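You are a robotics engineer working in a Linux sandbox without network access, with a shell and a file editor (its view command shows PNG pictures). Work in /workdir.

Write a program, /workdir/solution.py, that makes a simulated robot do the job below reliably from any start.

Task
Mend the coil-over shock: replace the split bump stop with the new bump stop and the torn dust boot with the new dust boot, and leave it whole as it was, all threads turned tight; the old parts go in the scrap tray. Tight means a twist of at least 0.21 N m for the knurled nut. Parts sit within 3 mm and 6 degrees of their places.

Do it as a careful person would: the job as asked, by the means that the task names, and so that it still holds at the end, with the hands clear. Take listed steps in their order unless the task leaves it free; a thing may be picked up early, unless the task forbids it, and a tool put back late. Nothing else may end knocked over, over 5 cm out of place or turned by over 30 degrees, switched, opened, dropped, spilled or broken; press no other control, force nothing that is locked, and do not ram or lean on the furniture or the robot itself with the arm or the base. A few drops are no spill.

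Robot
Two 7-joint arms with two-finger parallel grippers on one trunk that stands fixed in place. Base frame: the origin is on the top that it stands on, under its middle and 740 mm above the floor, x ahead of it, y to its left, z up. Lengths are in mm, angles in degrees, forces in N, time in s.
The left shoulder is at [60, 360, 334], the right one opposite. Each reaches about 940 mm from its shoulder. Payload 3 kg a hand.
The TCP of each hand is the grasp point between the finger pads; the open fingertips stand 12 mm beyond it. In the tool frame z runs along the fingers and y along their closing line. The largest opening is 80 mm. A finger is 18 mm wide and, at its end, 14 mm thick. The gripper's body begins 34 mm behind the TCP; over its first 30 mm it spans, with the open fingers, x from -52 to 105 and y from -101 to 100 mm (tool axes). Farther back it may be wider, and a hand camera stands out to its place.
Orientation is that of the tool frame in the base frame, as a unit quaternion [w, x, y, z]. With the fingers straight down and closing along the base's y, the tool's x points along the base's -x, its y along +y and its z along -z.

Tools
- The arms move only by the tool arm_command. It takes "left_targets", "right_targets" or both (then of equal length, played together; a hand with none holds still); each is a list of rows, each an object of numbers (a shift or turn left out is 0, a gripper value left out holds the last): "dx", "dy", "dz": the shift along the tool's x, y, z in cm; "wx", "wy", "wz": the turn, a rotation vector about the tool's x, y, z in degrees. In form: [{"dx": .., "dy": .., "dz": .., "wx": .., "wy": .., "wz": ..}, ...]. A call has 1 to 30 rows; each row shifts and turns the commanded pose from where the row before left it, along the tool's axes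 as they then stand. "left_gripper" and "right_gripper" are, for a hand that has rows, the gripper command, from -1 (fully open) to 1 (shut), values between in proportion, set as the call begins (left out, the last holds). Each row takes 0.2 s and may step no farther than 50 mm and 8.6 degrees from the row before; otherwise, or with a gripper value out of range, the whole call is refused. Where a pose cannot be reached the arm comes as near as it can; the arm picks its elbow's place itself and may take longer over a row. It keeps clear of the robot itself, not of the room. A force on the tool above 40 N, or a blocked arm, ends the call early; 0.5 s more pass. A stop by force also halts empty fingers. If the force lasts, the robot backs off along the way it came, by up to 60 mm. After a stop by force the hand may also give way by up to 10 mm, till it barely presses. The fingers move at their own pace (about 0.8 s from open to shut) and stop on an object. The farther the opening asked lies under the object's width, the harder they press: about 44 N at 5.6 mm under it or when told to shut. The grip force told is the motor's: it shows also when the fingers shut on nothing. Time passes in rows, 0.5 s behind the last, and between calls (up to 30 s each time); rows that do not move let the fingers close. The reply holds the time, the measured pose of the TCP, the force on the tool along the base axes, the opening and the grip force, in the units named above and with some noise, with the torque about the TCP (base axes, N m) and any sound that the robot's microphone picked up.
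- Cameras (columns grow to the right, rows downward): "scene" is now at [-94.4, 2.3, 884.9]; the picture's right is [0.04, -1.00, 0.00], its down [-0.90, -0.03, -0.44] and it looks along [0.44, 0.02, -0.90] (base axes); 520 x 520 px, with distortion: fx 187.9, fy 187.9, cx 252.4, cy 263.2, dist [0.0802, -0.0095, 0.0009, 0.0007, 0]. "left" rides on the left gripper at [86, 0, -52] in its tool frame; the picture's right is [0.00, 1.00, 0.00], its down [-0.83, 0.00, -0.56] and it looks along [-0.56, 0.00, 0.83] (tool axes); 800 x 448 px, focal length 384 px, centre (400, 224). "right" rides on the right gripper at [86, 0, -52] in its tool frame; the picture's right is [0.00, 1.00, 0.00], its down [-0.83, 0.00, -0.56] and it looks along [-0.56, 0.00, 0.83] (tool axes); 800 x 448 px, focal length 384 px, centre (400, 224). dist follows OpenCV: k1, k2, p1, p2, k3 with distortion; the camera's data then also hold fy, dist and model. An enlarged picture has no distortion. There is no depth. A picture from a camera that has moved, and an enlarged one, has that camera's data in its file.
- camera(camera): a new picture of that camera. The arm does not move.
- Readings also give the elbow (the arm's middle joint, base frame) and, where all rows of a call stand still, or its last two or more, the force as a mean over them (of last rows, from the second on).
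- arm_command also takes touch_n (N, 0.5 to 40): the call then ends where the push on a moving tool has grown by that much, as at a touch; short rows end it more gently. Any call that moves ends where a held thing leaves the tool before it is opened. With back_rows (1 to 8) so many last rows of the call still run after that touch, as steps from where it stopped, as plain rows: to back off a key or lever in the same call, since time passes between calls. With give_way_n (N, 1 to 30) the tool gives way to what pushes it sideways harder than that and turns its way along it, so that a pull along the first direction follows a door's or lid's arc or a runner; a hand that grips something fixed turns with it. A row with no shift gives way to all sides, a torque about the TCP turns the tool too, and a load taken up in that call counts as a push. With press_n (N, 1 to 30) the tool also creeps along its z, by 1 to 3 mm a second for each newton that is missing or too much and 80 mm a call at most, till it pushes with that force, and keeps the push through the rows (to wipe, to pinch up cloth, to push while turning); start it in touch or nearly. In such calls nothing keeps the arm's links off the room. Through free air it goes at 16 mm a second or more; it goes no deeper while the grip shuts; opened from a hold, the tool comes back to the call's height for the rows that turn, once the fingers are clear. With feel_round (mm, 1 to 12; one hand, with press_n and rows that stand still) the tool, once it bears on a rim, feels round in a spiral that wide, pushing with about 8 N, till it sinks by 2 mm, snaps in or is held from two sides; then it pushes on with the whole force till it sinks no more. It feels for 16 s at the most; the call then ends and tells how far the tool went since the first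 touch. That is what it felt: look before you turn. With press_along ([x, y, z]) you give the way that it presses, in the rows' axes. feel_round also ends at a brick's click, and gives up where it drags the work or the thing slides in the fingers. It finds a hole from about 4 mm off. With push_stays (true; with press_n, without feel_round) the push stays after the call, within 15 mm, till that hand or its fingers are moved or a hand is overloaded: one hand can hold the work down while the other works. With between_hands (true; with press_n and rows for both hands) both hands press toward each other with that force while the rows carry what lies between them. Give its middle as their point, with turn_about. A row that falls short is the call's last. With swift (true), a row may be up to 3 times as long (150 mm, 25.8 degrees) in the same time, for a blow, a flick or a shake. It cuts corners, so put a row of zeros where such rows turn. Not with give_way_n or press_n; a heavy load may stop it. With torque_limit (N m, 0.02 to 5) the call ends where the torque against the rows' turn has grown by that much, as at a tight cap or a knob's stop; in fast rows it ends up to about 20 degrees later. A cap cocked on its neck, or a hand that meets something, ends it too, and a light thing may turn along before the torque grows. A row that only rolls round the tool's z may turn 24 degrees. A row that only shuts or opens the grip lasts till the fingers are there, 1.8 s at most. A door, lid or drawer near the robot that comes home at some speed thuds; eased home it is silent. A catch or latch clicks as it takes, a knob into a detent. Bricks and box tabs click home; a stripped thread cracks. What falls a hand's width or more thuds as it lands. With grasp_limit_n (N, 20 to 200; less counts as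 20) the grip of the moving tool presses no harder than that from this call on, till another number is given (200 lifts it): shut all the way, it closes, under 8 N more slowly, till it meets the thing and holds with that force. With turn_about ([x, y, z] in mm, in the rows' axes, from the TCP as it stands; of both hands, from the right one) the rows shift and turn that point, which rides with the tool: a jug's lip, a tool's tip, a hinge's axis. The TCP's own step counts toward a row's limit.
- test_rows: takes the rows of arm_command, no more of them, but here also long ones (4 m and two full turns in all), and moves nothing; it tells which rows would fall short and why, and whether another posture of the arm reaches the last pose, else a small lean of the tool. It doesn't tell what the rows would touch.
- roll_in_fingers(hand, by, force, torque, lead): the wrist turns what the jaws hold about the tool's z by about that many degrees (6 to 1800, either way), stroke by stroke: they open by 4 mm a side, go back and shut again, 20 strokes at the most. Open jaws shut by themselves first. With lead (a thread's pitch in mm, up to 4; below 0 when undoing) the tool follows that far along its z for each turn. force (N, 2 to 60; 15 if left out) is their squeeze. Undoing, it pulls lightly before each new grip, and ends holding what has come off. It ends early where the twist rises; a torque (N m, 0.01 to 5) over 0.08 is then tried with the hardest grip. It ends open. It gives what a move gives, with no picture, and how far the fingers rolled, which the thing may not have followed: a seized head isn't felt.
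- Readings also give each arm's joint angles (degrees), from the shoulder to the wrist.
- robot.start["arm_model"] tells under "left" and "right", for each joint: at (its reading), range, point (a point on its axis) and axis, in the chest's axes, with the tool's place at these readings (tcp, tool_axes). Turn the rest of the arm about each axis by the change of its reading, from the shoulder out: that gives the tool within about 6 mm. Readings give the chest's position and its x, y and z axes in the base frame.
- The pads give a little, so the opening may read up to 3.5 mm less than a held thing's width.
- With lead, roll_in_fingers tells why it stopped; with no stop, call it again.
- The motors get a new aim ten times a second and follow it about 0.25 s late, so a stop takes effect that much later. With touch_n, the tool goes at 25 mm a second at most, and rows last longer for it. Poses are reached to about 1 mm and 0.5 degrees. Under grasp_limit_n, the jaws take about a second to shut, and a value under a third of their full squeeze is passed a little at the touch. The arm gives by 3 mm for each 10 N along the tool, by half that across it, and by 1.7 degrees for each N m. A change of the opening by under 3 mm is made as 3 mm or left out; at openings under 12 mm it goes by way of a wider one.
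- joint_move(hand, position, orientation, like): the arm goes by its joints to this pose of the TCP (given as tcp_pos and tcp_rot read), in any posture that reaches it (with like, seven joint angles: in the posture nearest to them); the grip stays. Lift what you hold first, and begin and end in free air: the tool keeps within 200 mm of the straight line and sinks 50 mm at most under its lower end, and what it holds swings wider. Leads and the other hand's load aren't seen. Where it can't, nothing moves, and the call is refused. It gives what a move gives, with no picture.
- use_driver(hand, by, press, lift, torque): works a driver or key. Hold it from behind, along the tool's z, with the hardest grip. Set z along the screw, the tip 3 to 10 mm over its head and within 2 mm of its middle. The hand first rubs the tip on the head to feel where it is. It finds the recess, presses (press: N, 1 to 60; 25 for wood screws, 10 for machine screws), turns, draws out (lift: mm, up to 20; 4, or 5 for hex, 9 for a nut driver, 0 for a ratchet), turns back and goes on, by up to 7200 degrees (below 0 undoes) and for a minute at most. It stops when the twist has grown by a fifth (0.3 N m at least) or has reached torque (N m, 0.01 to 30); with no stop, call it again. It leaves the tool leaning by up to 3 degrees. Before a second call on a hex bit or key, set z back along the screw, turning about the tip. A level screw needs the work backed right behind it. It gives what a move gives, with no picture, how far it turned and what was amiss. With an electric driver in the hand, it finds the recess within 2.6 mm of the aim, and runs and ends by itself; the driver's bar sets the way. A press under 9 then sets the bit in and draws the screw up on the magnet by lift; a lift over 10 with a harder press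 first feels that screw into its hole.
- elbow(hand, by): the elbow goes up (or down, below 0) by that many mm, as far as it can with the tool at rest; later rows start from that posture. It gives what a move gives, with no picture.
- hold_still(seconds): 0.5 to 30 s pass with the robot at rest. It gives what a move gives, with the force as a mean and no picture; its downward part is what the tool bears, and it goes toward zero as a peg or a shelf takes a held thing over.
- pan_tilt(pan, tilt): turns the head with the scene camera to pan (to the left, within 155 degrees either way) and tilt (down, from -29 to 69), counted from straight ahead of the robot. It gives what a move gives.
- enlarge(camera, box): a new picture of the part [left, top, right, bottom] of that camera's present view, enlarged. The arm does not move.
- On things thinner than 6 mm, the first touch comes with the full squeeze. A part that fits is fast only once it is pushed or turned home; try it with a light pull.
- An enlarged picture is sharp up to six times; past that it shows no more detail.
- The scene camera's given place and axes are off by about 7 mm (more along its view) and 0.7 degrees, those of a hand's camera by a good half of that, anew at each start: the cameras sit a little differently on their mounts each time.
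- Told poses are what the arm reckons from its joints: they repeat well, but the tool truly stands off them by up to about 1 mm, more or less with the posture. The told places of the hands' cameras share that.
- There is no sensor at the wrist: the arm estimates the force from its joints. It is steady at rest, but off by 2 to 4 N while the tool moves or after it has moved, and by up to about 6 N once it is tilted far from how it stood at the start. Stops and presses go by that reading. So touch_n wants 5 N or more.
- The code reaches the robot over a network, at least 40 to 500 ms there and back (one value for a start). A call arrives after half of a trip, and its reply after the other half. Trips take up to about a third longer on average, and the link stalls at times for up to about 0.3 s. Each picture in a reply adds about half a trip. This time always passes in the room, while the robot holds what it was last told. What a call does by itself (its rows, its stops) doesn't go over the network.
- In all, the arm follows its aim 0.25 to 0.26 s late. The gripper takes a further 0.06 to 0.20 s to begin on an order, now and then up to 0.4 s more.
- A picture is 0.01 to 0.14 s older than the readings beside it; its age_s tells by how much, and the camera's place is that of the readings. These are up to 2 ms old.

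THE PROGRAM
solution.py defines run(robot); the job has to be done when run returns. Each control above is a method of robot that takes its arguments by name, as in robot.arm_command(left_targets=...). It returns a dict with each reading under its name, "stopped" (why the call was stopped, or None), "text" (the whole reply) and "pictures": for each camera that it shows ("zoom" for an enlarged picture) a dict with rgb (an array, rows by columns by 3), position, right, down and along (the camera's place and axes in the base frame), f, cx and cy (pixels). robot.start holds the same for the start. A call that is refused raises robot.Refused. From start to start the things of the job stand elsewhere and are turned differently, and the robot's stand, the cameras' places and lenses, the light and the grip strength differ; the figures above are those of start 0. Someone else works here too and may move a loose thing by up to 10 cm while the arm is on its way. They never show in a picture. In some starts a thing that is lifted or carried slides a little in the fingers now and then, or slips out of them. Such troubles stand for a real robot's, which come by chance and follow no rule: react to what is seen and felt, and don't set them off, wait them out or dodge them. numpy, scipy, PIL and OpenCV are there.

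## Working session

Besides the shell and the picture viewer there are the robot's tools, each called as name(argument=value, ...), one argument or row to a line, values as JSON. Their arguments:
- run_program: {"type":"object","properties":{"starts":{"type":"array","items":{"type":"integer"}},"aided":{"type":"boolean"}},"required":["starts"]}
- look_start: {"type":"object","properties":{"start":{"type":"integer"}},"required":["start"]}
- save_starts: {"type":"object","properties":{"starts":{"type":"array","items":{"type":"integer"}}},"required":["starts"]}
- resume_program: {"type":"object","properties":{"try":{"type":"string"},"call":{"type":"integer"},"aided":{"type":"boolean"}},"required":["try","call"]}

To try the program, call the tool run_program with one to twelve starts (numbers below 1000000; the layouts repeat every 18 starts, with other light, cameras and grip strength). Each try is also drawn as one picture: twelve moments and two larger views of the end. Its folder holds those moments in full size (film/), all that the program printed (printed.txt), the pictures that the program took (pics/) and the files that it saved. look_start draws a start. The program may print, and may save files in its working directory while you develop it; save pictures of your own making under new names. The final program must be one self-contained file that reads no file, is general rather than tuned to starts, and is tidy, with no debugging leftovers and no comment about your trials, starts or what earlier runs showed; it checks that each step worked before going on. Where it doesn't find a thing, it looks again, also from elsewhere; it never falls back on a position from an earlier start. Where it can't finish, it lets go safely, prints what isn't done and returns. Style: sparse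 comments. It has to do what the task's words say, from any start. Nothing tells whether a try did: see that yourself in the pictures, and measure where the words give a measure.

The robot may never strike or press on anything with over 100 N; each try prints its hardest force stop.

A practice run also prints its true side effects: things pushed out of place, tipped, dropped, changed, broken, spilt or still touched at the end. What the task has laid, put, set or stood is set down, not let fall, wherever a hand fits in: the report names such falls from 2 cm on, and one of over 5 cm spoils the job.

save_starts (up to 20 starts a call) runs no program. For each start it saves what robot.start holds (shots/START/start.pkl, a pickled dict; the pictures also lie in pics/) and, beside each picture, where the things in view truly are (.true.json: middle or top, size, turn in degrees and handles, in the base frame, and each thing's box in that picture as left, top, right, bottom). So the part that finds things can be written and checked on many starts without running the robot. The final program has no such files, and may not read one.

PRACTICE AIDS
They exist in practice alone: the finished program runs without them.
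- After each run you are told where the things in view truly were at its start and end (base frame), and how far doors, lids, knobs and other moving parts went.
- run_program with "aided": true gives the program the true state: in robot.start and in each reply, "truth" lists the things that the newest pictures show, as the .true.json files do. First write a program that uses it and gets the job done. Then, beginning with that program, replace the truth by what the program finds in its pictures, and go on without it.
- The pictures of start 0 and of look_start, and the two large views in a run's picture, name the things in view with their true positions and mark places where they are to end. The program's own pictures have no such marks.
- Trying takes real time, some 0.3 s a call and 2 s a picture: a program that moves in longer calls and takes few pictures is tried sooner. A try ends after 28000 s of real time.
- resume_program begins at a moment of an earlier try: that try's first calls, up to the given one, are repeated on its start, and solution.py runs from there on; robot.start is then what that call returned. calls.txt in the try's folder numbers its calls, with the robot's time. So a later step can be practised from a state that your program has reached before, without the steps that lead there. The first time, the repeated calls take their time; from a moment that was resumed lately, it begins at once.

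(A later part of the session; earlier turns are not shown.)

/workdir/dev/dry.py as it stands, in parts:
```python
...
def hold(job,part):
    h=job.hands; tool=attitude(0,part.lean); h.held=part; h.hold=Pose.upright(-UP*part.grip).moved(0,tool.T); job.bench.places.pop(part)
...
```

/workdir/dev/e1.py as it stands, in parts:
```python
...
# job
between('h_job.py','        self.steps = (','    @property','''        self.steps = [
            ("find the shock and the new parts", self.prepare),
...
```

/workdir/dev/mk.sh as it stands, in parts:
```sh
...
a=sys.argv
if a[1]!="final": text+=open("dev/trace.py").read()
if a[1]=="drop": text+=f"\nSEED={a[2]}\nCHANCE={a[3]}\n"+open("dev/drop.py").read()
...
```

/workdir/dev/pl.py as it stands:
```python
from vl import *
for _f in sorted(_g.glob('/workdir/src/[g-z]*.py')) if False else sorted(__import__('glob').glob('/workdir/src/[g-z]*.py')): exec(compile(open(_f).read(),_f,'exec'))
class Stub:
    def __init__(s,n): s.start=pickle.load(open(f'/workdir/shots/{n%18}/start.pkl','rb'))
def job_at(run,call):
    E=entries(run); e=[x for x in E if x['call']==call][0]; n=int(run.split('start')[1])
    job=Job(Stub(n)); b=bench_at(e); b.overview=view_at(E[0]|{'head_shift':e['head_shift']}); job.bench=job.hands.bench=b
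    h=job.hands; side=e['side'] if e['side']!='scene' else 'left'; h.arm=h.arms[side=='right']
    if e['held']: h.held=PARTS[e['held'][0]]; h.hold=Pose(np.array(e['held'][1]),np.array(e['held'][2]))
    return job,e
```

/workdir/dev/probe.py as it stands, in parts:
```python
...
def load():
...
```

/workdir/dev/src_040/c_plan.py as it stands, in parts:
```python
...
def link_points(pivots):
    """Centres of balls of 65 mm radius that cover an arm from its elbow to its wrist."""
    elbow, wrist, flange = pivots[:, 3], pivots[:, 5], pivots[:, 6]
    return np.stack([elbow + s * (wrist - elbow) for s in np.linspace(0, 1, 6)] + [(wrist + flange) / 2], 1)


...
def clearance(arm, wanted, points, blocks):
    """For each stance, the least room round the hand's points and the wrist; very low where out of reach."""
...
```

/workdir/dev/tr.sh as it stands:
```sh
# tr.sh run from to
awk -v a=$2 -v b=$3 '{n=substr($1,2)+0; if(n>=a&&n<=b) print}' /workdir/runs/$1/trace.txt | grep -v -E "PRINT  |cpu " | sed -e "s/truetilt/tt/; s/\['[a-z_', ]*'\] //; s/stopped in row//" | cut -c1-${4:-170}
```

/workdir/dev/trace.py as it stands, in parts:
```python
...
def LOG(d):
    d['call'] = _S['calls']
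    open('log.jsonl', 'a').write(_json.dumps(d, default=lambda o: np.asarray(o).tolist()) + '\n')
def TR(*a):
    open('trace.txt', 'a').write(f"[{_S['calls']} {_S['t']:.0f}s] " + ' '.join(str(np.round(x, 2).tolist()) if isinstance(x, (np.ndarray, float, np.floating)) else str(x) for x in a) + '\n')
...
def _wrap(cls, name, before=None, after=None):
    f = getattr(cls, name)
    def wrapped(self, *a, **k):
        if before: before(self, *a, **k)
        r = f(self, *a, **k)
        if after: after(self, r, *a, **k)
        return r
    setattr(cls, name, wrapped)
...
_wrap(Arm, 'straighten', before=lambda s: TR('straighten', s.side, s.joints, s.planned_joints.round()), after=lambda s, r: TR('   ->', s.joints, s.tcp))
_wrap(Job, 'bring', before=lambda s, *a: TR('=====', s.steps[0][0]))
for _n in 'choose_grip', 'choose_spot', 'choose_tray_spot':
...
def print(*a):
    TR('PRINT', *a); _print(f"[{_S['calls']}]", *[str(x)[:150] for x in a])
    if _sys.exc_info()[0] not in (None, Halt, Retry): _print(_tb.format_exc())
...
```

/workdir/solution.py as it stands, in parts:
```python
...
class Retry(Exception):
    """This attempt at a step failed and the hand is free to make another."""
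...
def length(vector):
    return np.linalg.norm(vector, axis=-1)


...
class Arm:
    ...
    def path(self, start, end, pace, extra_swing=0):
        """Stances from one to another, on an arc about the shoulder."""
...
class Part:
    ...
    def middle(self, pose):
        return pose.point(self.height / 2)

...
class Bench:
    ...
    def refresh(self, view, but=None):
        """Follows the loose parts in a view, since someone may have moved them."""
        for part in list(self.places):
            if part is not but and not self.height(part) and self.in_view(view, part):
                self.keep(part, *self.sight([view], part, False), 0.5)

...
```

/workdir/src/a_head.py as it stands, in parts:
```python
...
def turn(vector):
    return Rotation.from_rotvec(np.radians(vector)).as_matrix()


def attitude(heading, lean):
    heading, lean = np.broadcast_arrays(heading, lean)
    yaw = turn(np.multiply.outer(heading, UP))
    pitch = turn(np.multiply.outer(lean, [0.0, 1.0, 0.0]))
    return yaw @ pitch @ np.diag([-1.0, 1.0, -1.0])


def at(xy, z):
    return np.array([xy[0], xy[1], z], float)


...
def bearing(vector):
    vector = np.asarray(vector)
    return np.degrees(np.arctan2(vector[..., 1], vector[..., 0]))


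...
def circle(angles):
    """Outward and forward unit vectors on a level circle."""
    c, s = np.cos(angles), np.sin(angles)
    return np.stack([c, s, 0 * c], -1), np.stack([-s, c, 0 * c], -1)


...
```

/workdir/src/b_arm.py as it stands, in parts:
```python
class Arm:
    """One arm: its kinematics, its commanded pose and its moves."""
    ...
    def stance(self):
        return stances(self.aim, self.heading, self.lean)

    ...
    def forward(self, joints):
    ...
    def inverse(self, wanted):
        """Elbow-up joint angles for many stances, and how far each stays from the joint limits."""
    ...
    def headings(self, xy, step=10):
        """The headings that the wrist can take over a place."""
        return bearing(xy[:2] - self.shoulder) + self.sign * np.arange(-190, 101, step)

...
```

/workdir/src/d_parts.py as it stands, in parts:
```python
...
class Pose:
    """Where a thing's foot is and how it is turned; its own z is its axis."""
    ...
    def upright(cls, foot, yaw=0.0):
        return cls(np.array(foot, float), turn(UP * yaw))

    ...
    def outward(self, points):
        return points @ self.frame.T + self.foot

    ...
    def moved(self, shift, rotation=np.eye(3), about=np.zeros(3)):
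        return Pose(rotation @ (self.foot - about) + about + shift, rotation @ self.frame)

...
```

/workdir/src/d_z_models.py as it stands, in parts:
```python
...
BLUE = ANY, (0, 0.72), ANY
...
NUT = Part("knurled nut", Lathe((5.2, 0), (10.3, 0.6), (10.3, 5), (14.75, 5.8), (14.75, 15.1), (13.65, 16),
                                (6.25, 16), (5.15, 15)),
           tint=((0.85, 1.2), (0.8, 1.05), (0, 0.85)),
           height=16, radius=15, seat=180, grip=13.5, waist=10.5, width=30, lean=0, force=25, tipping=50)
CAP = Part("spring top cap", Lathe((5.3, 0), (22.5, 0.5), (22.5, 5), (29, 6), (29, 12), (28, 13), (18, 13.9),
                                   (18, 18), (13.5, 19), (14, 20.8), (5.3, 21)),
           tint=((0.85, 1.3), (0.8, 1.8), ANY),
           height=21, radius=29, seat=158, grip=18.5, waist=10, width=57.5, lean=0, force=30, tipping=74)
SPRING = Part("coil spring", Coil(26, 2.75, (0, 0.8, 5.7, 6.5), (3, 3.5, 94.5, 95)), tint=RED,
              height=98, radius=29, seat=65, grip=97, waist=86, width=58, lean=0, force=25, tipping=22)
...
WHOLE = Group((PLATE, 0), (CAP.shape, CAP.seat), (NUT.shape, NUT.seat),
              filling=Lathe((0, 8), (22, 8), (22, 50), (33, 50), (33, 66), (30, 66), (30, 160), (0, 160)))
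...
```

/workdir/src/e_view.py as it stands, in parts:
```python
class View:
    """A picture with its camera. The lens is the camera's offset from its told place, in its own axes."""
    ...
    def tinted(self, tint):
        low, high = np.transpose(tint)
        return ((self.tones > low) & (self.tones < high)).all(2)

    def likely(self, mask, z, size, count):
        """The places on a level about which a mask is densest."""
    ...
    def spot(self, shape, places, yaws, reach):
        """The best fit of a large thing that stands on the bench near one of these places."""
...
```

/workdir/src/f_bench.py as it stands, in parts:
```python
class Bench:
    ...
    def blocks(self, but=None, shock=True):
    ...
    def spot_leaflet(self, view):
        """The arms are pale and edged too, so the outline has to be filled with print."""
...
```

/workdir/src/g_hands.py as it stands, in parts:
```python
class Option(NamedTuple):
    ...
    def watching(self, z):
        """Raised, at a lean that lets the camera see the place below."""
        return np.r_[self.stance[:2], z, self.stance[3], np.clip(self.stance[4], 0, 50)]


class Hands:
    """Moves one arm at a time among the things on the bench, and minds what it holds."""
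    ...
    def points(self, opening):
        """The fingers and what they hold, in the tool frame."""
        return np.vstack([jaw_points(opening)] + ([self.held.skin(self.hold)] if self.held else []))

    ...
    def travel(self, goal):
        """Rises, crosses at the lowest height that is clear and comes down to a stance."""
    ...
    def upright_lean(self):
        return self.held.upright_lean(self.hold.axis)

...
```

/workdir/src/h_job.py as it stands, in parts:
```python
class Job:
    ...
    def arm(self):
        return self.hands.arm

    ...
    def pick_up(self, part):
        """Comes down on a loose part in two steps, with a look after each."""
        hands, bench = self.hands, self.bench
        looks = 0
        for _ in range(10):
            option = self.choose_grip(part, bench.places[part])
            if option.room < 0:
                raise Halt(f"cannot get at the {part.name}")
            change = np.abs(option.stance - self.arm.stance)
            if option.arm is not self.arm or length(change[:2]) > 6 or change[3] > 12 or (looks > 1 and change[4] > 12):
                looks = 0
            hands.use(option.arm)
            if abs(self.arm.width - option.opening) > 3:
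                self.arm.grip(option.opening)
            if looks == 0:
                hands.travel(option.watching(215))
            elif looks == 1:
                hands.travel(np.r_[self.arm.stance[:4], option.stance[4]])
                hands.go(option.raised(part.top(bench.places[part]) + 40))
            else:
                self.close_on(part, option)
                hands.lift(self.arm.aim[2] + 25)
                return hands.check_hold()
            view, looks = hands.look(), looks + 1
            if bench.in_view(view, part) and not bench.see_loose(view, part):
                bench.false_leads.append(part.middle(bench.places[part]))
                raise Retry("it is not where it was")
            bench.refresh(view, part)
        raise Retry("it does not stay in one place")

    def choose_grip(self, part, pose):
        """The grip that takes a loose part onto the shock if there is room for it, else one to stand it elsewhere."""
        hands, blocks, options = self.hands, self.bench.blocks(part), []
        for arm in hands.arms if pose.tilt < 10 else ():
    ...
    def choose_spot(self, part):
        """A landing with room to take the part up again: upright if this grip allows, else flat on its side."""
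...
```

```bash
cd /workdir && sh dev/tr.sh 042_start117 473 560 150 | grep -v "  see [sc]" | grep -v "choose_grip" | head -48
```

```text
[473 868s]   see knurled nut 0.51 OK at [529.7, 12.1, 8.0] tilt 180 err [-0.3, 0.1, 0.0] tt 180
[473 868s] PRINT Trying again to screw the knurled nut tight: it does not stay in one place
[475 884s] ===== screw the knurled nut tight
[475 884s] find knurled nut
[476 884s]   see knurled nut 0.58 OK at [528.9, 12.8, 8.0] tilt 0 err [-1.1, 0.8, 0.0] tt 180
[476 884s] pick_up knurled nut
[479 886s]   see knurled nut 0.56 OK at [528.7, 12.8, 8.0] tilt 0 err [-1.3, 0.8, 0.0] tt 180
[481 888s]   see knurled nut 0.49 OK at [528.5, 12.8, 9.9] tilt 179 err [-1.5, 0.8, 1.9] tt 180
[484 899s]   see knurled nut 0.58 OK at [529.5, 12.8, 9.9] tilt 179 err [-0.5, 0.8, 1.9] tt 180
[487 904s]   see knurled nut 0.51 OK at [529.9, 12.2, 8.1] tilt 180 err [-0.1, 0.2, 0.1] tt 180
[491 914s]   hold knurled nut w 29.7 [6.23, 0.21, 4.61] lean 154.17 at [526.8, 14.2, 9.6] tilt 180 err [-3.2, 2.2, 1.6] tt 180
[493 915s]   hold knurled nut w 29.7 [5.22, -0.21, 5.2] lean 154.25 at [527.8, 13.7, 34.8] tilt 180 err [-2.2, 1.7, 1.8] tt 180
[493 915s] screw_on knurled nut
[493 915s] set_down knurled nut
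[493 915s]   choose_spot knurled nut left [485.4, 69.99, 16.23, 34.95, 45.0] room 53.6 open 41
[497 923s]   hold knurled nut w 29.7 [5.44, -0.29, 4.94] lean 154.56 at [479.9, 65.5, 126.5] tilt 110 err [-0.1, 0.5, 3.5] tt 109
[500 924s]   hold knurled nut w 29.7 [4.16, -0.04, 6.23] lean 154.4 at [479.4, 65.1, 36.2] tilt 109 err [-0.6, 0.1, 1.2] tt 109
[501 927s] stop:  12 (left hand): the force on the tool changed by as muc | screw_on/line_up/set_aside/set_down/lower/move
[504 929s]   see knurled nut 0.53 OK at [493.7, 80.0, 8.0] tilt 0 err [-0.3, 1.0, -0.0] tt 0
[504 929s] pick_up knurled nut
[508 938s]   see knurled nut 0.64 OK at [494.5, 79.6, 8.0] tilt 0 err [0.5, 0.6, 0.0] tt 0
[510 940s]   see knurled nut 0.64 OK at [494.2, 80.2, 8.1] tilt 0 err [0.2, 1.2, 0.1] tt 0
[514 946s]   hold knurled nut w 30.0 [0.71, -0.02, 4.51] lean -0.1 at [493.8, 80.2, 8.6] tilt 0 err [-0.2, 1.2, 0.6] tt 0
[516 948s]   hold knurled nut w 30.0 [0.2, -0.04, 4.76] lean 0.16 at [493.8, 80.1, 33.0] tilt 0 err [-0.2, 1.1, -0.0] tt 0
[516 948s] screw_on knurled nut
[519 951s]   hold knurled nut w 30.0 [0.15, -0.05, 4.77] lean 0.41 at [329.0, -99.9, 224.0] tilt 1 err [-0.0, 1.1, -0.0] tt 0
[521 952s]   hold knurled nut w 30.0 [0.1, -0.02, 4.81] lean 0.39 at [329.4, -99.0, 205.1] tilt 1 err [0.4, 1.0, 0.1] tt 0
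[523 955s] stop:  6 (left hand): the force on the tool changed by as much | screw_on/lower/move
[527 962s] tighten (np.float64(-249.5890020234375), np.float64(40.4109979765625))
[531 967s]   see knurled nut 0.72 OK at [329.7, -99.7, 195.4] tilt 0 err [-0.3, 0.3, 0.4] tt 0
[538 980s]   see knurled nut 0.72 OK at [329.2, -99.2, 194.4] tilt 0 err [-0.8, 0.8, 0.4] tt 0
[545 993s]   see knurled nut 0.71 OK at [329.5, -99.4, 193.5] tilt 0 err [-0.5, 0.6, 0.5] tt 0
[552 1007s]   see knurled nut 0.74 OK at [329.6, -99.4, 192.1] tilt 0 err [-0.4, 0.6, 0.1] tt 0
[559 1020s]   see knurled nut 0.73 OK at [329.4, -99.4, 191.1] tilt 0 err [-0.6, 0.6, 1.1] tt 0
```

```bash
cd /workdir && python3 - <<'P'
import sys
sys.path.insert(0,'dev'); from ed import *
sub('h_job.py','''        looks = 0
        for _ in range(10):
''','''        looks, seen_close = 0, None
        for _ in range(10):
''')
sub('h_job.py','''                raise Retry("it is not where it was")
            bench.refresh(view, part)
''','''                raise Retry("it is not where it was")
            if looks > 1:
                seen_close = bench.places[part]
            elif seen_close and length(part.middle(seen_close) - part.middle(bench.places[part])) < 5:
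                bench.places[part] = seen_close  # which end is up shows better from close by
            bench.refresh(view, part)
''')
P
sh dev/mk.sh final; awk 'length>120 {print FNR": "length}' solution.py; grep -n "open(\|truth\|import " solution.py; grep -n "#" solution.py | cut -c1-150; cp solution.py dev/final_043.py; rm -rf dev/src_043; cp -r src dev/src_043
```

```text
1700 solution.py
6:from copy import copy
7:from dataclasses import dataclass, replace
8:from functools import partial
9:from typing import NamedTuple
11:import cv2
12:import numpy as np
13:from scipy.spatial.transform import Rotation
354:    forearm = np.hstack([links[:, 3:], links[:, 4:6] - 60 * arm.sign * axes[:, 5:6]])  # it bulges to one side
566:# Tints are bounds on red/green, green/blue and brightness, against the grey of the bench.
596:COLUMN = (33, 64), (17, 112), (6, ROD_TIP)  # radius and top of the spring seat, the damper and the rod
1306:    # Looking for parts
1345:    # Fetching
1419:                bench.places[part] = seen_close  # which end is up shows better from close by
1460:    # Setting down
1484:            # A part that is laid flat can be stood up next if its top points to the arm's outer side.
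1567:            arm.balked.append(option.stance)  # the same grip again would lead nowhere
1575:    # Fitting
1617:    # The nut
```

run_program(
  starts=[130,131,132,133,134,135,136,137,138,139,140,141],
)

```text
start 130: the program ran to its end; ended at 470 s after 253 calls; force stops 0; side effects: w strut stop is still touched; picture: runs/043_start130/film.png
truly, at the start (base frame, mm): new bump stop middle [457.0, 63.0, 13.0], turned 19.0 degrees; new dust boot middle [278.0, -192.0, 44.0], turned -31.0 degrees; coil spring middle [330.0, 0.0, 114.0], turned -90.0 degrees; spring top cap middle [330.0, 0.0, 169.0], turned -90.0 degrees; knurled nut middle [330.0, 0.0, 188.0], turned -90.0 degrees; torn dust boot middle [330.0, 0.0, 106.0], turned -90.0 degrees; w scrap top [433.0, 284.0, 4.0], turned -120.0 degrees; leaflet middle [601.0, -142.0, 133.0], turned -90.0 degrees; scrap tray middle [433.0, 284.0, 18.0], turned -120.0 degrees
truly, at the end (base frame, mm): new bump stop middle [457.0, 63.0, 229.0], turned 18.0 degrees; new dust boot middle [278.0, -192.0, 44.0], turned -31.0 degrees; coil spring middle [359.0, -120.0, 49.0], turned -73.0 degrees; spring top cap middle [389.0, -226.0, 11.0], turned 95.0 degrees; knurled nut middle [209.0, -15.0, 8.0], turned -14.0 degrees; split bump stop middle [454.0, 272.0, 17.0], turned -4.0 degrees; torn dust boot middle [386.0, 265.0, 48.0], turned -13.0 degrees; w scrap top [432.0, 284.0, 4.0], turned -120.0 degrees; leaflet middle [601.0, -142.0, 133.0], turned -90.0 degrees; scrap tray middle [432.0, 284.0, 18.0], turned -120.0 degrees
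Trying again to fit the new bump stop: there is no clear way
Trying again to fit the new bump stop: there is no clear way
Trying again to fit the new bump stop: there is no clear way
Trying again to fit the new bump stop: there is no clear way
Trying again to fit the new bump stop: there is no clear way
Trying again to fit the new bump stop: there is no clear way
Trying again to fit the new bump stop: there is no clear way
Trying again to fit the new bump stop: there is no clear way
Trying again to fit the new bump stop: there is no clear way
Trying again to fit the new bump stop: there is no clear way
Trying again to fit the new bump stop: there is no clear way
Trying again to fit the new bump stop: there is no clear way
Trying again to fit the new bump stop: there is no clear way
Trying again to fit the new bump stop: there is no clear way
Trying again to fit the new bump stop: there is no clear way
Trying again to fit the new bump stop: there is no clear way
Trying again to fit the new bump stop: there is no clear way
Trying again to fit the new bump stop: there is no clear way
Trying again to fit the new bump stop: there is no clear way
Trying again to fit the new bump stop: there is no clear way
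Trying again to fit the new bump stop: there is no clear way
Stopped: too many attempts to fit the new bump stop. Not done: fit the new bump stop; fit the new dust boot; fit the coil spring; fit the spring top cap; screw the knurled nut tight; look into the scrap tray; check that the torn dust boot is in the scrap tray; check that the split bump stop is in the scrap tray; draw the hands back
While letting go: there is no clear way
While letting go: there is no clear way
While letting go: there is no clear way

start 131: the program ran to its end; ended at 771 s after 429 calls; force stops 0; side effects: none; picture: runs/043_start131/film.png
truly, at the start (base frame, mm): new bump stop middle [214.0, -341.0, 13.0], turned -20.0 degrees; new dust boot middle [311.0, -220.0, 44.0], turned -64.0 degrees; coil spring middle [280.0, -50.0, 114.0], turned -90.0 degrees; spring top cap middle [280.0, -50.0, 169.0], turned -90.0 degrees; knurled nut middle [280.0, -50.0, 188.0], turned -90.0 degrees; torn dust boot middle [280.0, -50.0, 106.0], turned -90.0 degrees; w scrap top [225.0, 117.0, 4.0], turned -54.0 degrees; leaflet middle [526.0, -234.0, 133.0], turned -100.0 degrees
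truly, at the end (base frame, mm): new dust boot middle [280.0, -50.0, 106.0], turned -68.0 degrees; coil spring middle [281.0, -50.0, 114.0], turned -91.0 degrees; spring top cap middle [280.0, -50.0, 168.0], turned -91.0 degrees; knurled nut middle [280.0, -50.0, 187.0], turned 168.0 degrees; split bump stop middle [245.0, 131.0, 17.0], turned -63.0 degrees; torn dust boot middle [173.0, 133.0, 48.0], turned -106.0 degrees; w scrap top [224.0, 117.0, 4.0], turned -54.0 degrees
Done: the shock has its new bump stop and dust boot, and the old ones are in the scrap tray.

start 132: the program ran to its end; ended at 715 s after 444 calls; force stops 0; side effects: none; picture: runs/043_start132/film.png
truly, at the start (base frame, mm): new bump stop middle [416.0, -87.0, 13.0], turned 127.0 degrees; new dust boot middle [303.0, -270.0, 44.0], turned -110.0 degrees; coil spring middle [330.0, 0.0, 114.0], turned -90.0 degrees; spring top cap middle [330.0, 0.0, 169.0], turned -90.0 degrees; knurled nut middle [330.0, 0.0, 188.0], turned -90.0 degrees; torn dust boot middle [330.0, 0.0, 106.0], turned -90.0 degrees; w scrap top [241.0, 262.0, 4.0], turned -91.0 degrees; leaflet middle [596.0, -250.0, 133.0], turned -86.0 degrees
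truly, at the end (base frame, mm): new dust boot middle [329.0, 0.0, 106.0], turned -110.0 degrees; coil spring middle [330.0, -1.0, 114.0], turned -90.0 degrees; spring top cap middle [331.0, 0.0, 168.0], turned -93.0 degrees; knurled nut middle [330.0, 0.0, 187.0], turned -50.0 degrees; split bump stop middle [265.0, 262.0, 17.0], turned -99.0 degrees; torn dust boot middle [213.0, 220.0, 48.0], turned -88.0 degrees
Done: the shock has its new bump stop and dust boot, and the old ones are in the scrap tray.

start 133: the program ran to its end; ended at 860 s after 476 calls; force stops 0; side effects: none; picture: runs/043_start133/film.png
truly, at the start (base frame, mm): new bump stop middle [295.0, -267.0, 13.0], turned 86.0 degrees; new dust boot middle [376.0, -211.0, 44.0], turned -62.0 degrees; coil spring middle [330.0, 0.0, 114.0], turned -90.0 degrees; spring top cap middle [330.0, 0.0, 169.0], turned -90.0 degrees; knurled nut middle [330.0, 0.0, 188.0], turned -90.0 degrees; torn dust boot middle [330.0, 0.0, 106.0], turned -90.0 degrees; w scrap top [450.0, 291.0, 4.0], turned -130.0 degrees; leaflet middle [603.0, -178.0, 133.0], turned -92.0 degrees; scrap tray middle [450.0, 291.0, 18.0], turned -130.0 degrees
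truly, at the end (base frame, mm): new dust boot middle [330.0, -1.0, 106.0], turned -60.0 degrees; coil spring middle [330.0, -1.0, 114.0], turned -90.0 degrees; spring top cap middle [330.0, -1.0, 168.0], turned -90.0 degrees; knurled nut middle [330.0, 0.0, 187.0], turned -45.0 degrees; split bump stop middle [469.0, 275.0, 17.0], turned -88.0 degrees; torn dust boot middle [399.0, 278.0, 48.0], turned -90.0 degrees
Done: the shock has its new bump stop and dust boot, and the old ones are in the scrap tray.

start 134: the program ran to its end; ended at 689 s after 458 calls; force stops 0; side effects: none; picture: runs/043_start134/film.png
truly, at the start (base frame, mm): new bump stop middle [426.0, -296.0, 13.0], turned -108.0 degrees; new dust boot middle [376.0, -146.0, 44.0], turned 48.0 degrees; coil spring middle [330.0, 0.0, 114.0], turned -90.0 degrees; spring top cap middle [330.0, 0.0, 169.0], turned -90.0 degrees; knurled nut middle [330.0, 0.0, 188.0], turned -90.0 degrees; torn dust boot middle [330.0, 0.0, 106.0], turned -90.0 degrees; w scrap top [362.0, 304.0, 4.0], turned -108.0 degrees; leaflet middle [586.0, -95.0, 133.0], turned -93.0 degrees
truly, at the end (base frame, mm): new dust boot middle [330.0, 0.0, 106.0], turned 46.0 degrees; coil spring middle [330.0, 0.0, 114.0], turned -90.0 degrees; spring top cap middle [330.0, 0.0, 168.0], turned -100.0 degrees; knurled nut middle [330.0, 0.0, 187.0], turned -46.0 degrees; split bump stop middle [387.0, 296.0, 17.0], turned -10.0 degrees; torn dust boot middle [321.0, 274.0, 48.0], turned -75.0 degrees
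Done: the shock has its new bump stop and dust boot, and the old ones are in the scrap tray.

start 135: the program ran to its end; ended at 840 s after 551 calls; force stops 0; side effects: none; picture: runs/043_start135/film.png
truly, at the start (base frame, mm): new bump stop middle [465.0, -147.0, 13.0], turned -26.0 degrees; new dust boot middle [340.0, -341.0, 44.0], turned -3.0 degrees; coil spring middle [330.0, -100.0, 114.0], turned -90.0 degrees; spring top cap middle [330.0, -100.0, 169.0], turned -90.0 degrees; knurled nut middle [330.0, -100.0, 188.0], turned -90.0 degrees; torn dust boot middle [330.0, -100.0, 106.0], turned -90.0 degrees; w scrap top [271.0, 207.0, 4.0], turned -100.0 degrees; leaflet middle [614.0, -350.0, 133.0], turned -90.0 degrees
truly, at the end (base frame, mm): new dust boot middle [330.0, -100.0, 106.0], turned -8.0 degrees; coil spring middle [330.0, -99.0, 114.0], turned -92.0 degrees; spring top cap middle [331.0, -100.0, 168.0], turned -92.0 degrees; knurled nut middle [330.0, -100.0, 187.0], turned -14.0 degrees; split bump stop middle [295.0, 203.0, 17.0], turned -119.0 degrees; torn dust boot middle [233.0, 173.0, 48.0], turned -91.0 degrees; leaflet middle [614.0, -350.0, 133.0], turned -90.0 degrees
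Done: the shock has its new bump stop and dust boot, and the old ones are in the scrap tray.

start 136: the program ran to its end; ended at 749 s after 454 calls; force stops 0; side effects: none; picture: runs/043_start136/film.png
truly, at the start (base frame, mm): new bump stop middle [322.0, -408.0, 13.0], turned 90.0 degrees; new dust boot middle [311.0, -123.0, 44.0], turned 152.0 degrees; coil spring middle [330.0, 0.0, 114.0], turned -90.0 degrees; spring top cap middle [330.0, 0.0, 169.0], turned -90.0 degrees; knurled nut middle [330.0, 0.0, 188.0], turned -90.0 degrees; torn dust boot middle [330.0, 0.0, 106.0], turned -90.0 degrees; w scrap top [256.0, 235.0, 4.0], turned -60.0 degrees; leaflet middle [536.0, -269.0, 133.0], turned -102.0 degrees
truly, at the end (base frame, mm): new dust boot middle [329.0, 0.0, 106.0], turned 151.0 degrees; coil spring middle [330.0, 0.0, 114.0], turned -96.0 degrees; spring top cap middle [330.0, 0.0, 168.0], turned -91.0 degrees; knurled nut middle [330.0, 0.0, 187.0], turned -17.0 degrees; split bump stop middle [264.0, 270.0, 17.0], turned -87.0 degrees; torn dust boot middle [250.0, 193.0, 48.0], turned -93.0 degrees; w scrap top [256.0, 235.0, 4.0], turned -60.0 degrees
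Done: the shock has its new bump stop and dust boot, and the old ones are in the scrap tray.

start 137: the program ran to its end; ended at 811 s after 478 calls; force stops 0; side effects: none; picture: runs/043_start137/film.png
truly, at the start (base frame, mm): new bump stop middle [426.0, 143.0, 13.0], turned -11.0 degrees; new dust boot middle [329.0, -145.0, 44.0], turned -166.0 degrees; coil spring middle [330.0, 100.0, 114.0], turned -90.0 degrees; spring top cap middle [330.0, 100.0, 169.0], turned -90.0 degrees; knurled nut middle [330.0, 100.0, 188.0], turned -90.0 degrees; torn dust boot middle [330.0, 100.0, 106.0], turned -90.0 degrees; w scrap top [344.0, 288.0, 4.0], turned -99.0 degrees; leaflet middle [573.0, -95.0, 133.0], turned -87.0 degrees; scrap tray middle [344.0, 288.0, 18.0], turned -99.0 degrees
truly, at the end (base frame, mm): new dust boot middle [329.0, 100.0, 106.0], turned -163.0 degrees; coil spring middle [328.0, 100.0, 114.0], turned -93.0 degrees; spring top cap middle [329.0, 100.0, 168.0], turned -90.0 degrees; knurled nut middle [330.0, 100.0, 187.0], turned -77.0 degrees; split bump stop middle [368.0, 285.0, 17.0], turned -88.0 degrees; torn dust boot middle [304.0, 249.0, 48.0], turned -80.0 degrees
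Done: the shock has its new bump stop and dust boot, and the old ones are in the scrap tray.

start 138: the program ran to its end; ended at 749 s after 439 calls; force stops 0; side effects: none; picture: runs/043_start138/film.png
truly, at the start (base frame, mm): new bump stop middle [293.0, -82.0, 13.0], turned 116.0 degrees; new dust boot middle [151.0, 28.0, 44.0], turned 71.0 degrees; coil spring middle [330.0, 100.0, 114.0], turned -90.0 degrees; spring top cap middle [330.0, 100.0, 169.0], turned -90.0 degrees; knurled nut middle [330.0, 100.0, 188.0], turned -90.0 degrees; torn dust boot middle [330.0, 100.0, 106.0], turned -90.0 degrees; w scrap top [387.0, 397.0, 4.0], turned -105.0 degrees; leaflet middle [603.0, -7.0, 133.0], turned -89.0 degrees; scrap tray middle [387.0, 397.0, 18.0], turned -105.0 degrees
truly, at the end (base frame, mm): new dust boot middle [330.0, 100.0, 106.0], turned 70.0 degrees; coil spring middle [330.0, 101.0, 114.0], turned -90.0 degrees; spring top cap middle [330.0, 100.0, 168.0], turned -90.0 degrees; knurled nut middle [330.0, 100.0, 187.0], turned -52.0 degrees; split bump stop middle [410.0, 391.0, 17.0], turned -50.0 degrees; torn dust boot middle [345.0, 364.0, 48.0], turned -93.0 degrees
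Done: the shock has its new bump stop and dust boot, and the old ones are in the scrap tray.

start 139: the program ran to its end; ended at 823 s after 442 calls; force stops 0; side effects: none; picture: runs/043_start139/film.png
truly, at the start (base frame, mm): new bump stop middle [416.0, -55.0, 13.0], turned 105.0 degrees; new dust boot middle [247.0, 119.0, 44.0], turned -6.0 degrees; coil spring middle [330.0, 50.0, 114.0], turned -90.0 degrees; spring top cap middle [330.0, 50.0, 169.0], turned -90.0 degrees; knurled nut middle [330.0, 50.0, 188.0], turned -90.0 degrees; torn dust boot middle [330.0, 50.0, 106.0], turned -90.0 degrees; w scrap top [304.0, 252.0, 4.0], turned -90.0 degrees; leaflet middle [598.0, -211.0, 133.0], turned -91.0 degrees; scrap tray middle [304.0, 252.0, 18.0], turned -90.0 degrees
truly, at the end (base frame, mm): new dust boot middle [330.0, 50.0, 106.0], turned -8.0 degrees; coil spring middle [330.0, 50.0, 114.0], turned -91.0 degrees; spring top cap middle [330.0, 50.0, 168.0], turned -91.0 degrees; knurled nut middle [330.0, 50.0, 187.0], turned -58.0 degrees; split bump stop middle [328.0, 253.0, 17.0], turned -111.0 degrees; torn dust boot middle [272.0, 267.0, 48.0], turned -99.0 degrees; w scrap top [304.0, 253.0, 4.0], turned -90.0 degrees
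Done: the shock has its new bump stop and dust boot, and the old ones are in the scrap tray.

start 140: the program ran to its end; ended at 750 s after 491 calls; force stops 0; side effects: none; picture: runs/043_start140/film.png
truly, at the start (base frame, mm): new bump stop middle [222.0, 42.0, 13.0], turned -62.0 degrees; new dust boot middle [232.0, -94.0, 44.0], turned -101.0 degrees; coil spring middle [330.0, 100.0, 114.0], turned -90.0 degrees; spring top cap middle [330.0, 100.0, 169.0], turned -90.0 degrees; knurled nut middle [330.0, 100.0, 188.0], turned -90.0 degrees; torn dust boot middle [330.0, 100.0, 106.0], turned -90.0 degrees; w scrap top [403.0, 284.0, 4.0], turned -126.0 degrees; leaflet middle [582.0, -94.0, 133.0], turned -93.0 degrees; scrap tray middle [403.0, 284.0, 18.0], turned -126.0 degrees
truly, at the end (base frame, mm): new dust boot middle [330.0, 100.0, 106.0], turned -104.0 degrees; coil spring middle [330.0, 100.0, 114.0], turned -90.0 degrees; spring top cap middle [330.0, 100.0, 168.0], turned -73.0 degrees; knurled nut middle [330.0, 100.0, 187.0], turned -48.0 degrees; split bump stop middle [423.0, 270.0, 17.0], turned -91.0 degrees; torn dust boot middle [350.0, 272.0, 48.0], turned -93.0 degrees; w scrap top [403.0, 284.0, 4.0], turned -126.0 degrees
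Trying again to take off the spring top cap: it slipped out of the fingers
Done: the shock has its new bump stop and dust boot, and the old ones are in the scrap tray.

start 141: the program ran to its end; ended at 896 s after 527 calls; force stops 0; side effects: none; picture: runs/043_start141/film.png
truly, at the start (base frame, mm): new bump stop middle [248.0, -112.0, 13.0], turned -60.0 degrees; new dust boot middle [464.0, 35.0, 44.0], turned -88.0 degrees; coil spring middle [280.0, 0.0, 114.0], turned -90.0 degrees; spring top cap middle [280.0, 0.0, 169.0], turned -90.0 degrees; knurled nut middle [280.0, 0.0, 188.0], turned -90.0 degrees; torn dust boot middle [280.0, 0.0, 106.0], turned -90.0 degrees; w scrap top [191.0, 193.0, 4.0], turned -118.0 degrees; leaflet middle [551.0, -252.0, 133.0], turned -89.0 degrees
truly, at the end (base frame, mm): new dust boot middle [280.0, 0.0, 106.0], turned -107.0 degrees; coil spring middle [281.0, 0.0, 114.0], turned -131.0 degrees; spring top cap middle [280.0, 0.0, 168.0], turned -112.0 degrees; knurled nut middle [280.0, 0.0, 187.0], turned -11.0 degrees; split bump stop middle [242.0, 196.0, 17.0], turned -117.0 degrees; torn dust boot middle [172.0, 157.0, 48.0], turned -117.0 degrees; w scrap top [191.0, 193.0, 4.0], turned -118.0 degrees
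Trying again to take off the spring top cap: it slipped out of the fingers
Trying again to fit the coil spring: it slipped out of the fingers
Done: the shock has its new bump stop and dust boot, and the old ones are in the scrap tray.
```

View /workdir/runs/043_start130/film.png

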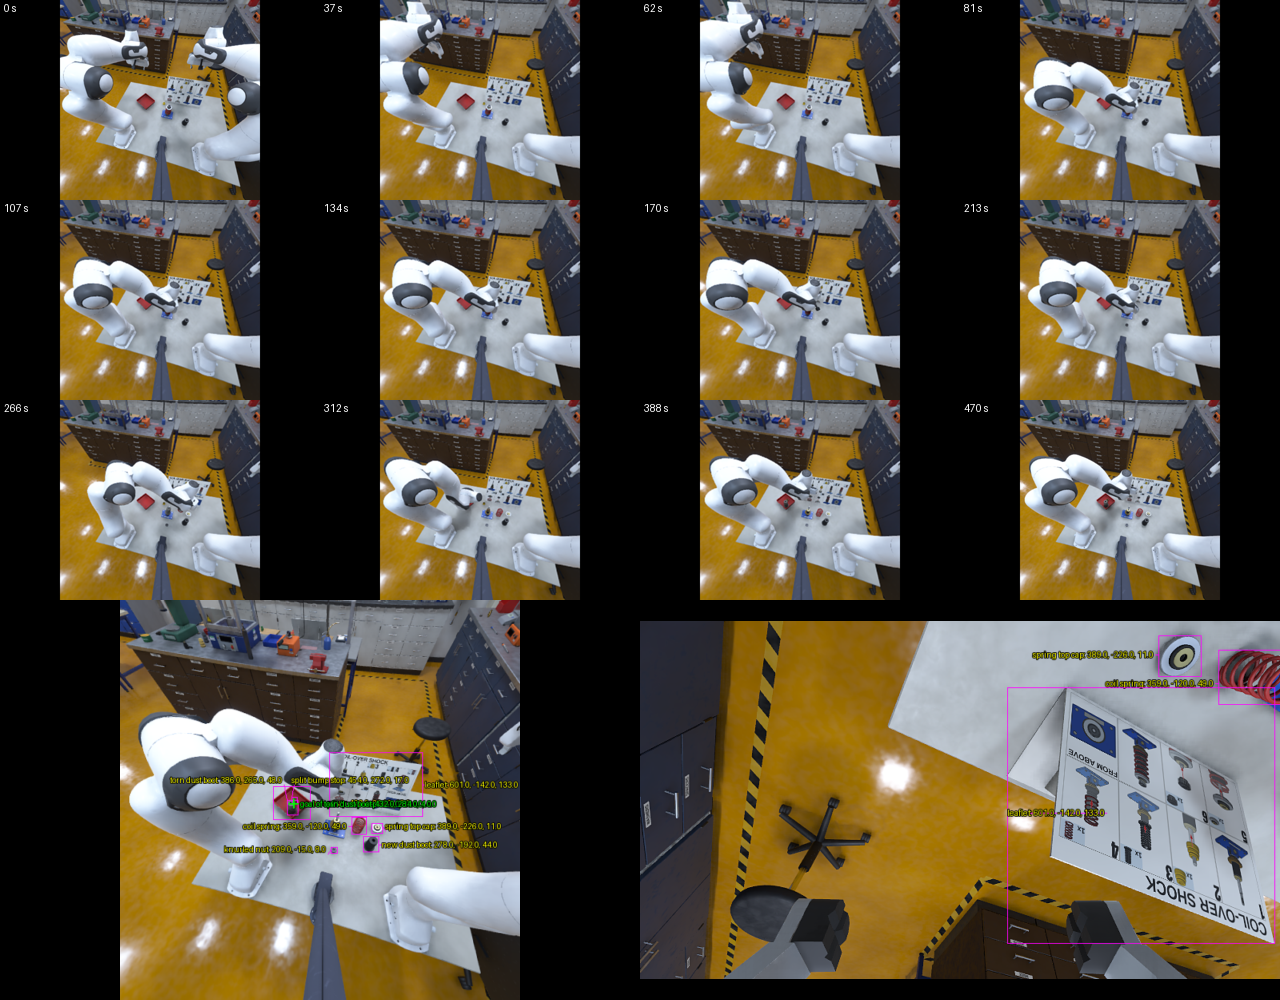

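```bash
cd /workdir; ls runs/043_start130/pics | grep png | tail -5; for f in $(ls runs/043_start130/pics/*.json | tail -2); do cat $f; echo; done; grep -A12 "===== fit the new bump stop" runs/042_start112/trace.txt | cut -c1-170 | grep -v "see \["
```

```text
252_left.png
257_left.png
260_left.png
264_left.png
267_left.png
{"position": [363.6, 73.9, 47.8], "right": [0.1125, 0.9937, -0.0013], "down": [0.6884, -0.0771, 0.7212], "along": [0.7165, -0.082, -0.6927], "f": 384.0, "cx": 400.0, "cy": 224.0, "age_s": 0.038}
{"position": [363.4, 74.1, 72.8], "right": [0.1118, 0.9937, -0.0008], "down": [0.6885, -0.0769, 0.7212], "along": [0.7166, -0.0812, -0.6927], "f": 384.0, "cx": 400.0, "cy": 224.0, "age_s": 0.028}
[213 367s] ===== fit the new bump stop
[213 367s] pick_up new bump stop
[213 367s]   choose_grip new bump stop left [456.32, 63.27, 13.74, -6.82, -5.0] room 14.97 open 54
[217 374s]   choose_grip new bump stop left [456.28, 63.6, 13.74, -6.79, -5.0] room 15.24 open 54
[220 380s]   choose_grip new bump stop left [456.69, 63.16, 13.74, -6.8, -5.0] room 14.84 open 54
[224 389s]   hold new bump stop w 27.3 [4.62, -0.64, -3.63] lean -5.14 at [451.4, 63.2, 16.7] tilt 0 err [-5.6, 0.2, 3.7] truetilt 0
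[226 391s]   hold new bump stop w 27.0 [5.05, -0.94, -3.76] lean -5.21 at [451.0, 63.3, 41.8] tilt 1 err [-6.0, 0.3, 3.8] truetilt 0
[226 391s] put_on new bump stop
[226 391s] set_down new bump stop
[226 391s]   choose_grip new dust boot left [276.02, -190.56, 72.97, -73.57, 43.0] room 17.29 open 66
```

```bash
cd /workdir && cat > /tmp/rep.py <<'P'
import sys; sys.path.insert(0,'/workdir/dev')
from pl import *
import json
job,e=job_at('042_start112',226); b,h=job.bench,job.hands; arm=h.arm
for p,xy in (NUT,(209,-15)),(CAP,(389,-226)),(SPRING,(359,-120)): b.places[p]=Pose.upright(at(xy,0))
pic=load('/workdir/runs/043_start130/pics/267_left.png'); v=View(pic,np.zeros(6))
tcp=v.told.outward(Arm.TCP_IN_CAMERA); print('tcp',tcp, 'hold',h.held.middle(h.hold),h.upright_lean())
# parked right arm
o=h.arms[1]; spot=o.shoulder+(490,-170); J=o.inverse(np.r_[spot,480,bearing(spot-o.shoulder)+45,0][None])[0]; t,_,piv,_=o.forward(J)
arm.in_the_way=np.vstack([link_points(piv)[0],(t+piv[:,6])/2,(piv[:,0]+piv[:,3])/2,piv[:,0]+(0,65,10)])
arm.width=27
for dx,dl in [(0,0),(0,-1),(0,1),(2,0)]:
  for z in tcp[2],230:
    arm.aim=at(tcp,z); arm.heading,arm.lean=-6.4,-5.0; arm.aim_tool=attitude(-6.4,-5)
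    h.hold=h.hold.moved(0,turn([0,dl,0]))
    o_=job.choose_spot(h.held); moves=[]
    def go(goal): moves.append(goal); arm.aim=goal[:3]; arm.heading,arm.lean=goal[3:]
    h.go=go
    try: h.travel(o_.watching(o_.stance[2]+110)); r='ok'
    except Retry as t: r=str(t)
    print(z,o_.stance,round(o_.room,1),r,len(moves))
    h.hold=h.hold.moved(0,turn([0,-dl,0]))
P
python3 /tmp/rep.py; sed -n '/    def travel/,/    def lower/p' src/g_hands.py
```

```text
tcp [458.1   63.42  39.78] hold [ 4.62 -0.64 -3.63] -5.1437900694267285
39.78332 [330.64 170.28  13.76  64.12  -5.14] 23.0 ok 3
230 [330.64 170.28  13.76  64.12  -5.14] 23.0 ok 3
39.78332 [330.64 170.28  13.62  64.12  -4.14] 22.8 ok 3
230 [330.64 170.28  13.62  64.12  -4.14] 22.8 ok 3
39.78332 [330.64 170.28  13.9   64.12  -6.14] 23.2 ok 3
230 [330.64 170.28  13.9   64.12  -6.14] 23.2 ok 3
39.78332 [330.64 170.28  13.76  64.12  -5.14] 23.0 ok 3
230 [330.64 170.28  13.76  64.12  -5.14] 23.0 ok 3
    def travel(self, goal):
        """Rises, crosses at the lowest height that is clear and comes down to a stance."""
        arm, points, blocks = self.arm, self.points(self.arm.width), self.bench.blocks()
        start = arm.stance
        if length(goal - start) < 1:
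            return
        lowest = 125 + max(depth(points, lean) for lean in (start[4], goal[4]))
        away = bearing((start + goal)[:2] / 2 - arm.shoulder)
        turning = arm.shoulder + 430 * circle(np.radians(away))[0][:2]
        detour = [np.r_[turning, 0, away + end[3] - bearing(end[:2] - arm.shoulder), 0] for end in (start, goal)]
        best = 0, None
        for via, height in [(via, height) for via in ([], detour) for height in np.arange(lowest, 450, 30)]:
            stops = [np.r_[stop[:2], max(stop[2], height), stop[3:]] for stop in (start, *via, goal)]
            path = np.vstack([arm.path(a, b, 25) for a, b in zip(stops, stops[1:])])
            room = clearance(arm, path, points, blocks)
            opening_up = np.argmin(np.r_[np.diff(room) > 0, False])
            best = max(best, (room[opening_up:].min(), stops), key=first)
            if best[0] > 20 or (best[0] > 10 and height > 419):
                break
        if best[1] is None:
            raise Retry("there is no clear way")
        for stop in best[1] + [goal]:
            if length(stop - arm.stance) > 1:
                self.go(stop)

    def lower(self, goal, slack):
```

```bash
cd /workdir && cat > /tmp/rep2.py <<'P'
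exec(open('/tmp/rep.py').read().split('for dx,dl')[0])
rng=np.random.default_rng(int(sys.argv[1])); hold0=h.hold; b0=dict(b.places); lf,tr=b.leaflet,b.tray
t0=time.time(); n=0
while time.time()-t0<240:
    b.places={p:q.moved(at(rng.normal(0,1.5,2),0)) for p,q in b0.items()}
    b.leaflet=lf.moved(at(rng.normal(0,8,2),0)); b.tray=tr.moved(at(rng.normal(0,2,2),0))
    arm.aim=at(tcp,40); arm.heading,arm.lean=-6.4,-5.0; arm.aim_tool=attitude(-6.4,-5)
    h.hold=hold0.moved(at((rng.uniform(-5,1),0),rng.uniform(0,5)),turn([0,rng.normal(0,3),0]))
    o_=job.choose_spot(h.held); moves=[]
    def go(goal): moves.append(goal); arm.aim=goal[:3]; arm.heading,arm.lean=goal[3:]
    h.go=go; n+=1
    try: h.travel(o_.watching(o_.stance[2]+110)); r='ok'
    except Retry as t:
        g=o_.watching(o_.stance[2]+110)
        print(o_.stance,round(o_.room,1),t,'goal room by height',clearance(arm,np.array([np.r_[g[:2],z,g[3:]] for z in (125,150,180,240,300,400)]),h.points(27),b.blocks()).round(),flush=True)
print(n)
P
(python3 /tmp/rep2.py 1 > /tmp/r1.txt 2>&1 & python3 /tmp/rep2.py 2 > /tmp/r2.txt 2>&1; wait); tail -n 6 /tmp/r1.txt /tmp/r2.txt | cut -c1-200
```

```text
==> /tmp/r1.txt <==
tcp [458.1   63.42  39.78] hold [ 4.62 -0.64 -3.63] -5.1437900694267285
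87

==> /tmp/r2.txt <==
tcp [458.1   63.42  39.78] hold [ 4.62 -0.64 -3.63] -5.1437900694267285
88
```

```bash
cd /workdir && cat > /tmp/rep3.py <<'P'
exec(open('/tmp/rep.py').read().split('for dx,dl')[0])
import glob
f=sorted(glob.glob('/workdir/runs/043_start130/pics/00*_zoom.png'))[0]; view=View(load(f))
s,p=b.spot_leaflet(view); print('leaflet',s,p.foot,p.yaw)
s,q=view.spot(WHOLE, view.likely(view.tinted(BLUE), 8, 90, 4), range(-90, 90, 6), (36, 36)); print('shock',s,q.foot,q.yaw)
for n in 252,257,260,264,267:
    v=View(load(f'/workdir/runs/043_start130/pics/{n}_left.png')); R=v.told.frame@np.array([[0,1,0],[-.83,0,-.56],[-.56,0,.83]])
    print(n,v.told.outward(Arm.TCP_IN_CAMERA),bearing(R[:,1])-90,np.degrees(np.arctan2(-R[:,2]@circle(np.radians(bearing(R[:,1])-90))[0],-R[2,2])))
print(h.arms[0].headings(np.array([458,63]))[[0,-1]])
for hd in -6.4,-366.4,353.6:
    print(hd,clearance(arm,np.array([[458,63.4,z,hd,-5] for z in (40,140,170,230,300,400)]),h.points(27),b.blocks()).round())
P
python3 /tmp/rep3.py; tail -32 runs/043_start130/calls.txt | head -14 | tr '\n' ';'
```

```text
tcp [458.1   63.42  39.78] hold [ 4.62 -0.64 -3.63] -5.1437900694267285
leaflet 0.47992876368164605 [ 594.88 -127.5     0.02] 0.8345321086006351
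shock 0.6447227267378856 [328.71  10.93  -0.02] 0.8378820541158308
252 [451.47 273.66  86.2 ] -22.27168183268489 29.157110884970617
257 [457.46  61.53 214.82] -7.065319941747845 0.03510339291396962
260 [457.87  62.67  65.27] -7.007053780555665 -12.140491638493586
264 [458.28  63.14  14.78] -6.459138620551954 -12.14605686981123
267 [458.1   63.42  39.78] -6.419284940792764 -12.144055958367439
[-226.75   63.25]
-6.4 [26. 49. 54. 70. 79. 98.]
-366.4 [-100. -100. -100. -100. -100. -100.]
353.6 [25. 49. 54. 70. 79. 98.]
222 354.5 s arm_command;223 356.1 s arm_command;224 356.2 s camera;225 359.2 s arm_command;226 363.2 s arm_command;227 365.4 s arm_command;228 365.5 s camera;229 367.3 s arm_command;230 367.4 s camera;231 379.4 s arm_command;232 383.4 s arm_command;233 387.5 s arm_command;234 391.6 s arm_command;235 395.6 s arm_command;
```

```bash
cd /workdir && cat > /tmp/rep4.py <<'P'
exec(open('/tmp/rep.py').read().split('for dx,dl')[0])
rng=np.random.default_rng(int(sys.argv[1])); b0=dict(b.places); lf,tr=Pose.upright((596,-138,0),0.8),b.tray
R=attitude(-6.4,-12); hold0=Pose.upright((457,63,0)).moved(-R.T@np.array([458.3,63.1,14.8]),R.T)
t0=time.time(); n=0; bad=0
while time.time()-t0<200 and bad<4:
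    b.places={p:q.moved(at(rng.normal(0,1.5,2),0)) for p,q in b0.items()}
    b.leaflet=lf.moved(at(rng.normal(0,5,2),0)); b.tray=tr.moved(at(rng.normal(0,2,2),0))
    arm.aim=at(tcp,40); arm.heading,arm.lean=-6.4,-12.0; arm.aim_tool=R; arm.balked=[]
    h.hold=hold0.moved(at((rng.uniform(-1,5),0),rng.uniform(-4,1)),turn([0,rng.normal(0,1),0]))
    o_=job.choose_spot(h.held); moves=[]
    def go(goal): moves.append(goal); arm.aim=goal[:3]; arm.heading,arm.lean=goal[3:]
    h.go=go; n+=1
    try: h.travel(o_.watching(o_.stance[2]+110)); r='ok'
    except Retry as t:
        g=o_.watching(o_.stance[2]+110); bad+=1
        print(o_.stance,round(o_.room,1),t,'goal room by height',clearance(arm,np.array([np.r_[g[:2],z,g[3:]] for z in (125,150,180,240,300,400)]),h.points(27),b.blocks()).round(),arm.headings(g)[[0,-1]],flush=True)
print(n,bad,o_.stance)
P
(python3 /tmp/rep4.py 1 > /tmp/r1.txt 2>&1 & python3 /tmp/rep4.py 2 > /tmp/r2.txt 2>&1; wait); tail -n 5 /tmp/r1.txt /tmp/r2.txt | cut -c1-200
```

```text
==> /tmp/r1.txt <==
tcp [458.1   63.42  39.78] hold [ 4.62 -0.64 -3.63] -5.1437900694267285
69 0 [ 191.31   90.49   14.82 -183.57  -13.68]

==> /tmp/r2.txt <==
tcp [458.1   63.42  39.78] hold [ 4.62 -0.64 -3.63] -5.1437900694267285
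68 0 [ 190.29   90.55   14.42 -183.57  -10.24]
```

```bash
cd /workdir && python3 - <<'P'
s=open('dev/trace.py').read()
if 'noway' not in s:
    s=s.replace("_wrap(Job, 'bring',","""_travel = Hands.travel
def travel(self, goal):
    try: _travel(self, goal)
    except Retry as t:
        if 'clear way' in str(t):
            a = self.arm; TR('noway', a.side, a.stance, goal)
            LOG(dict(kind='noway', side=a.side, start=a.stance, goal=goal, points=self.points(a.width), in_the_way=a.in_the_way, blocks=[vars(b) for b in self.bench.blocks()]))
        raise
Hands.travel = travel
_wrap(Job, 'bring',""",1)
    open('dev/trace.py','w').write(s)
P
sh dev/mk.sh dev
```

```text
1791 solution.py
```

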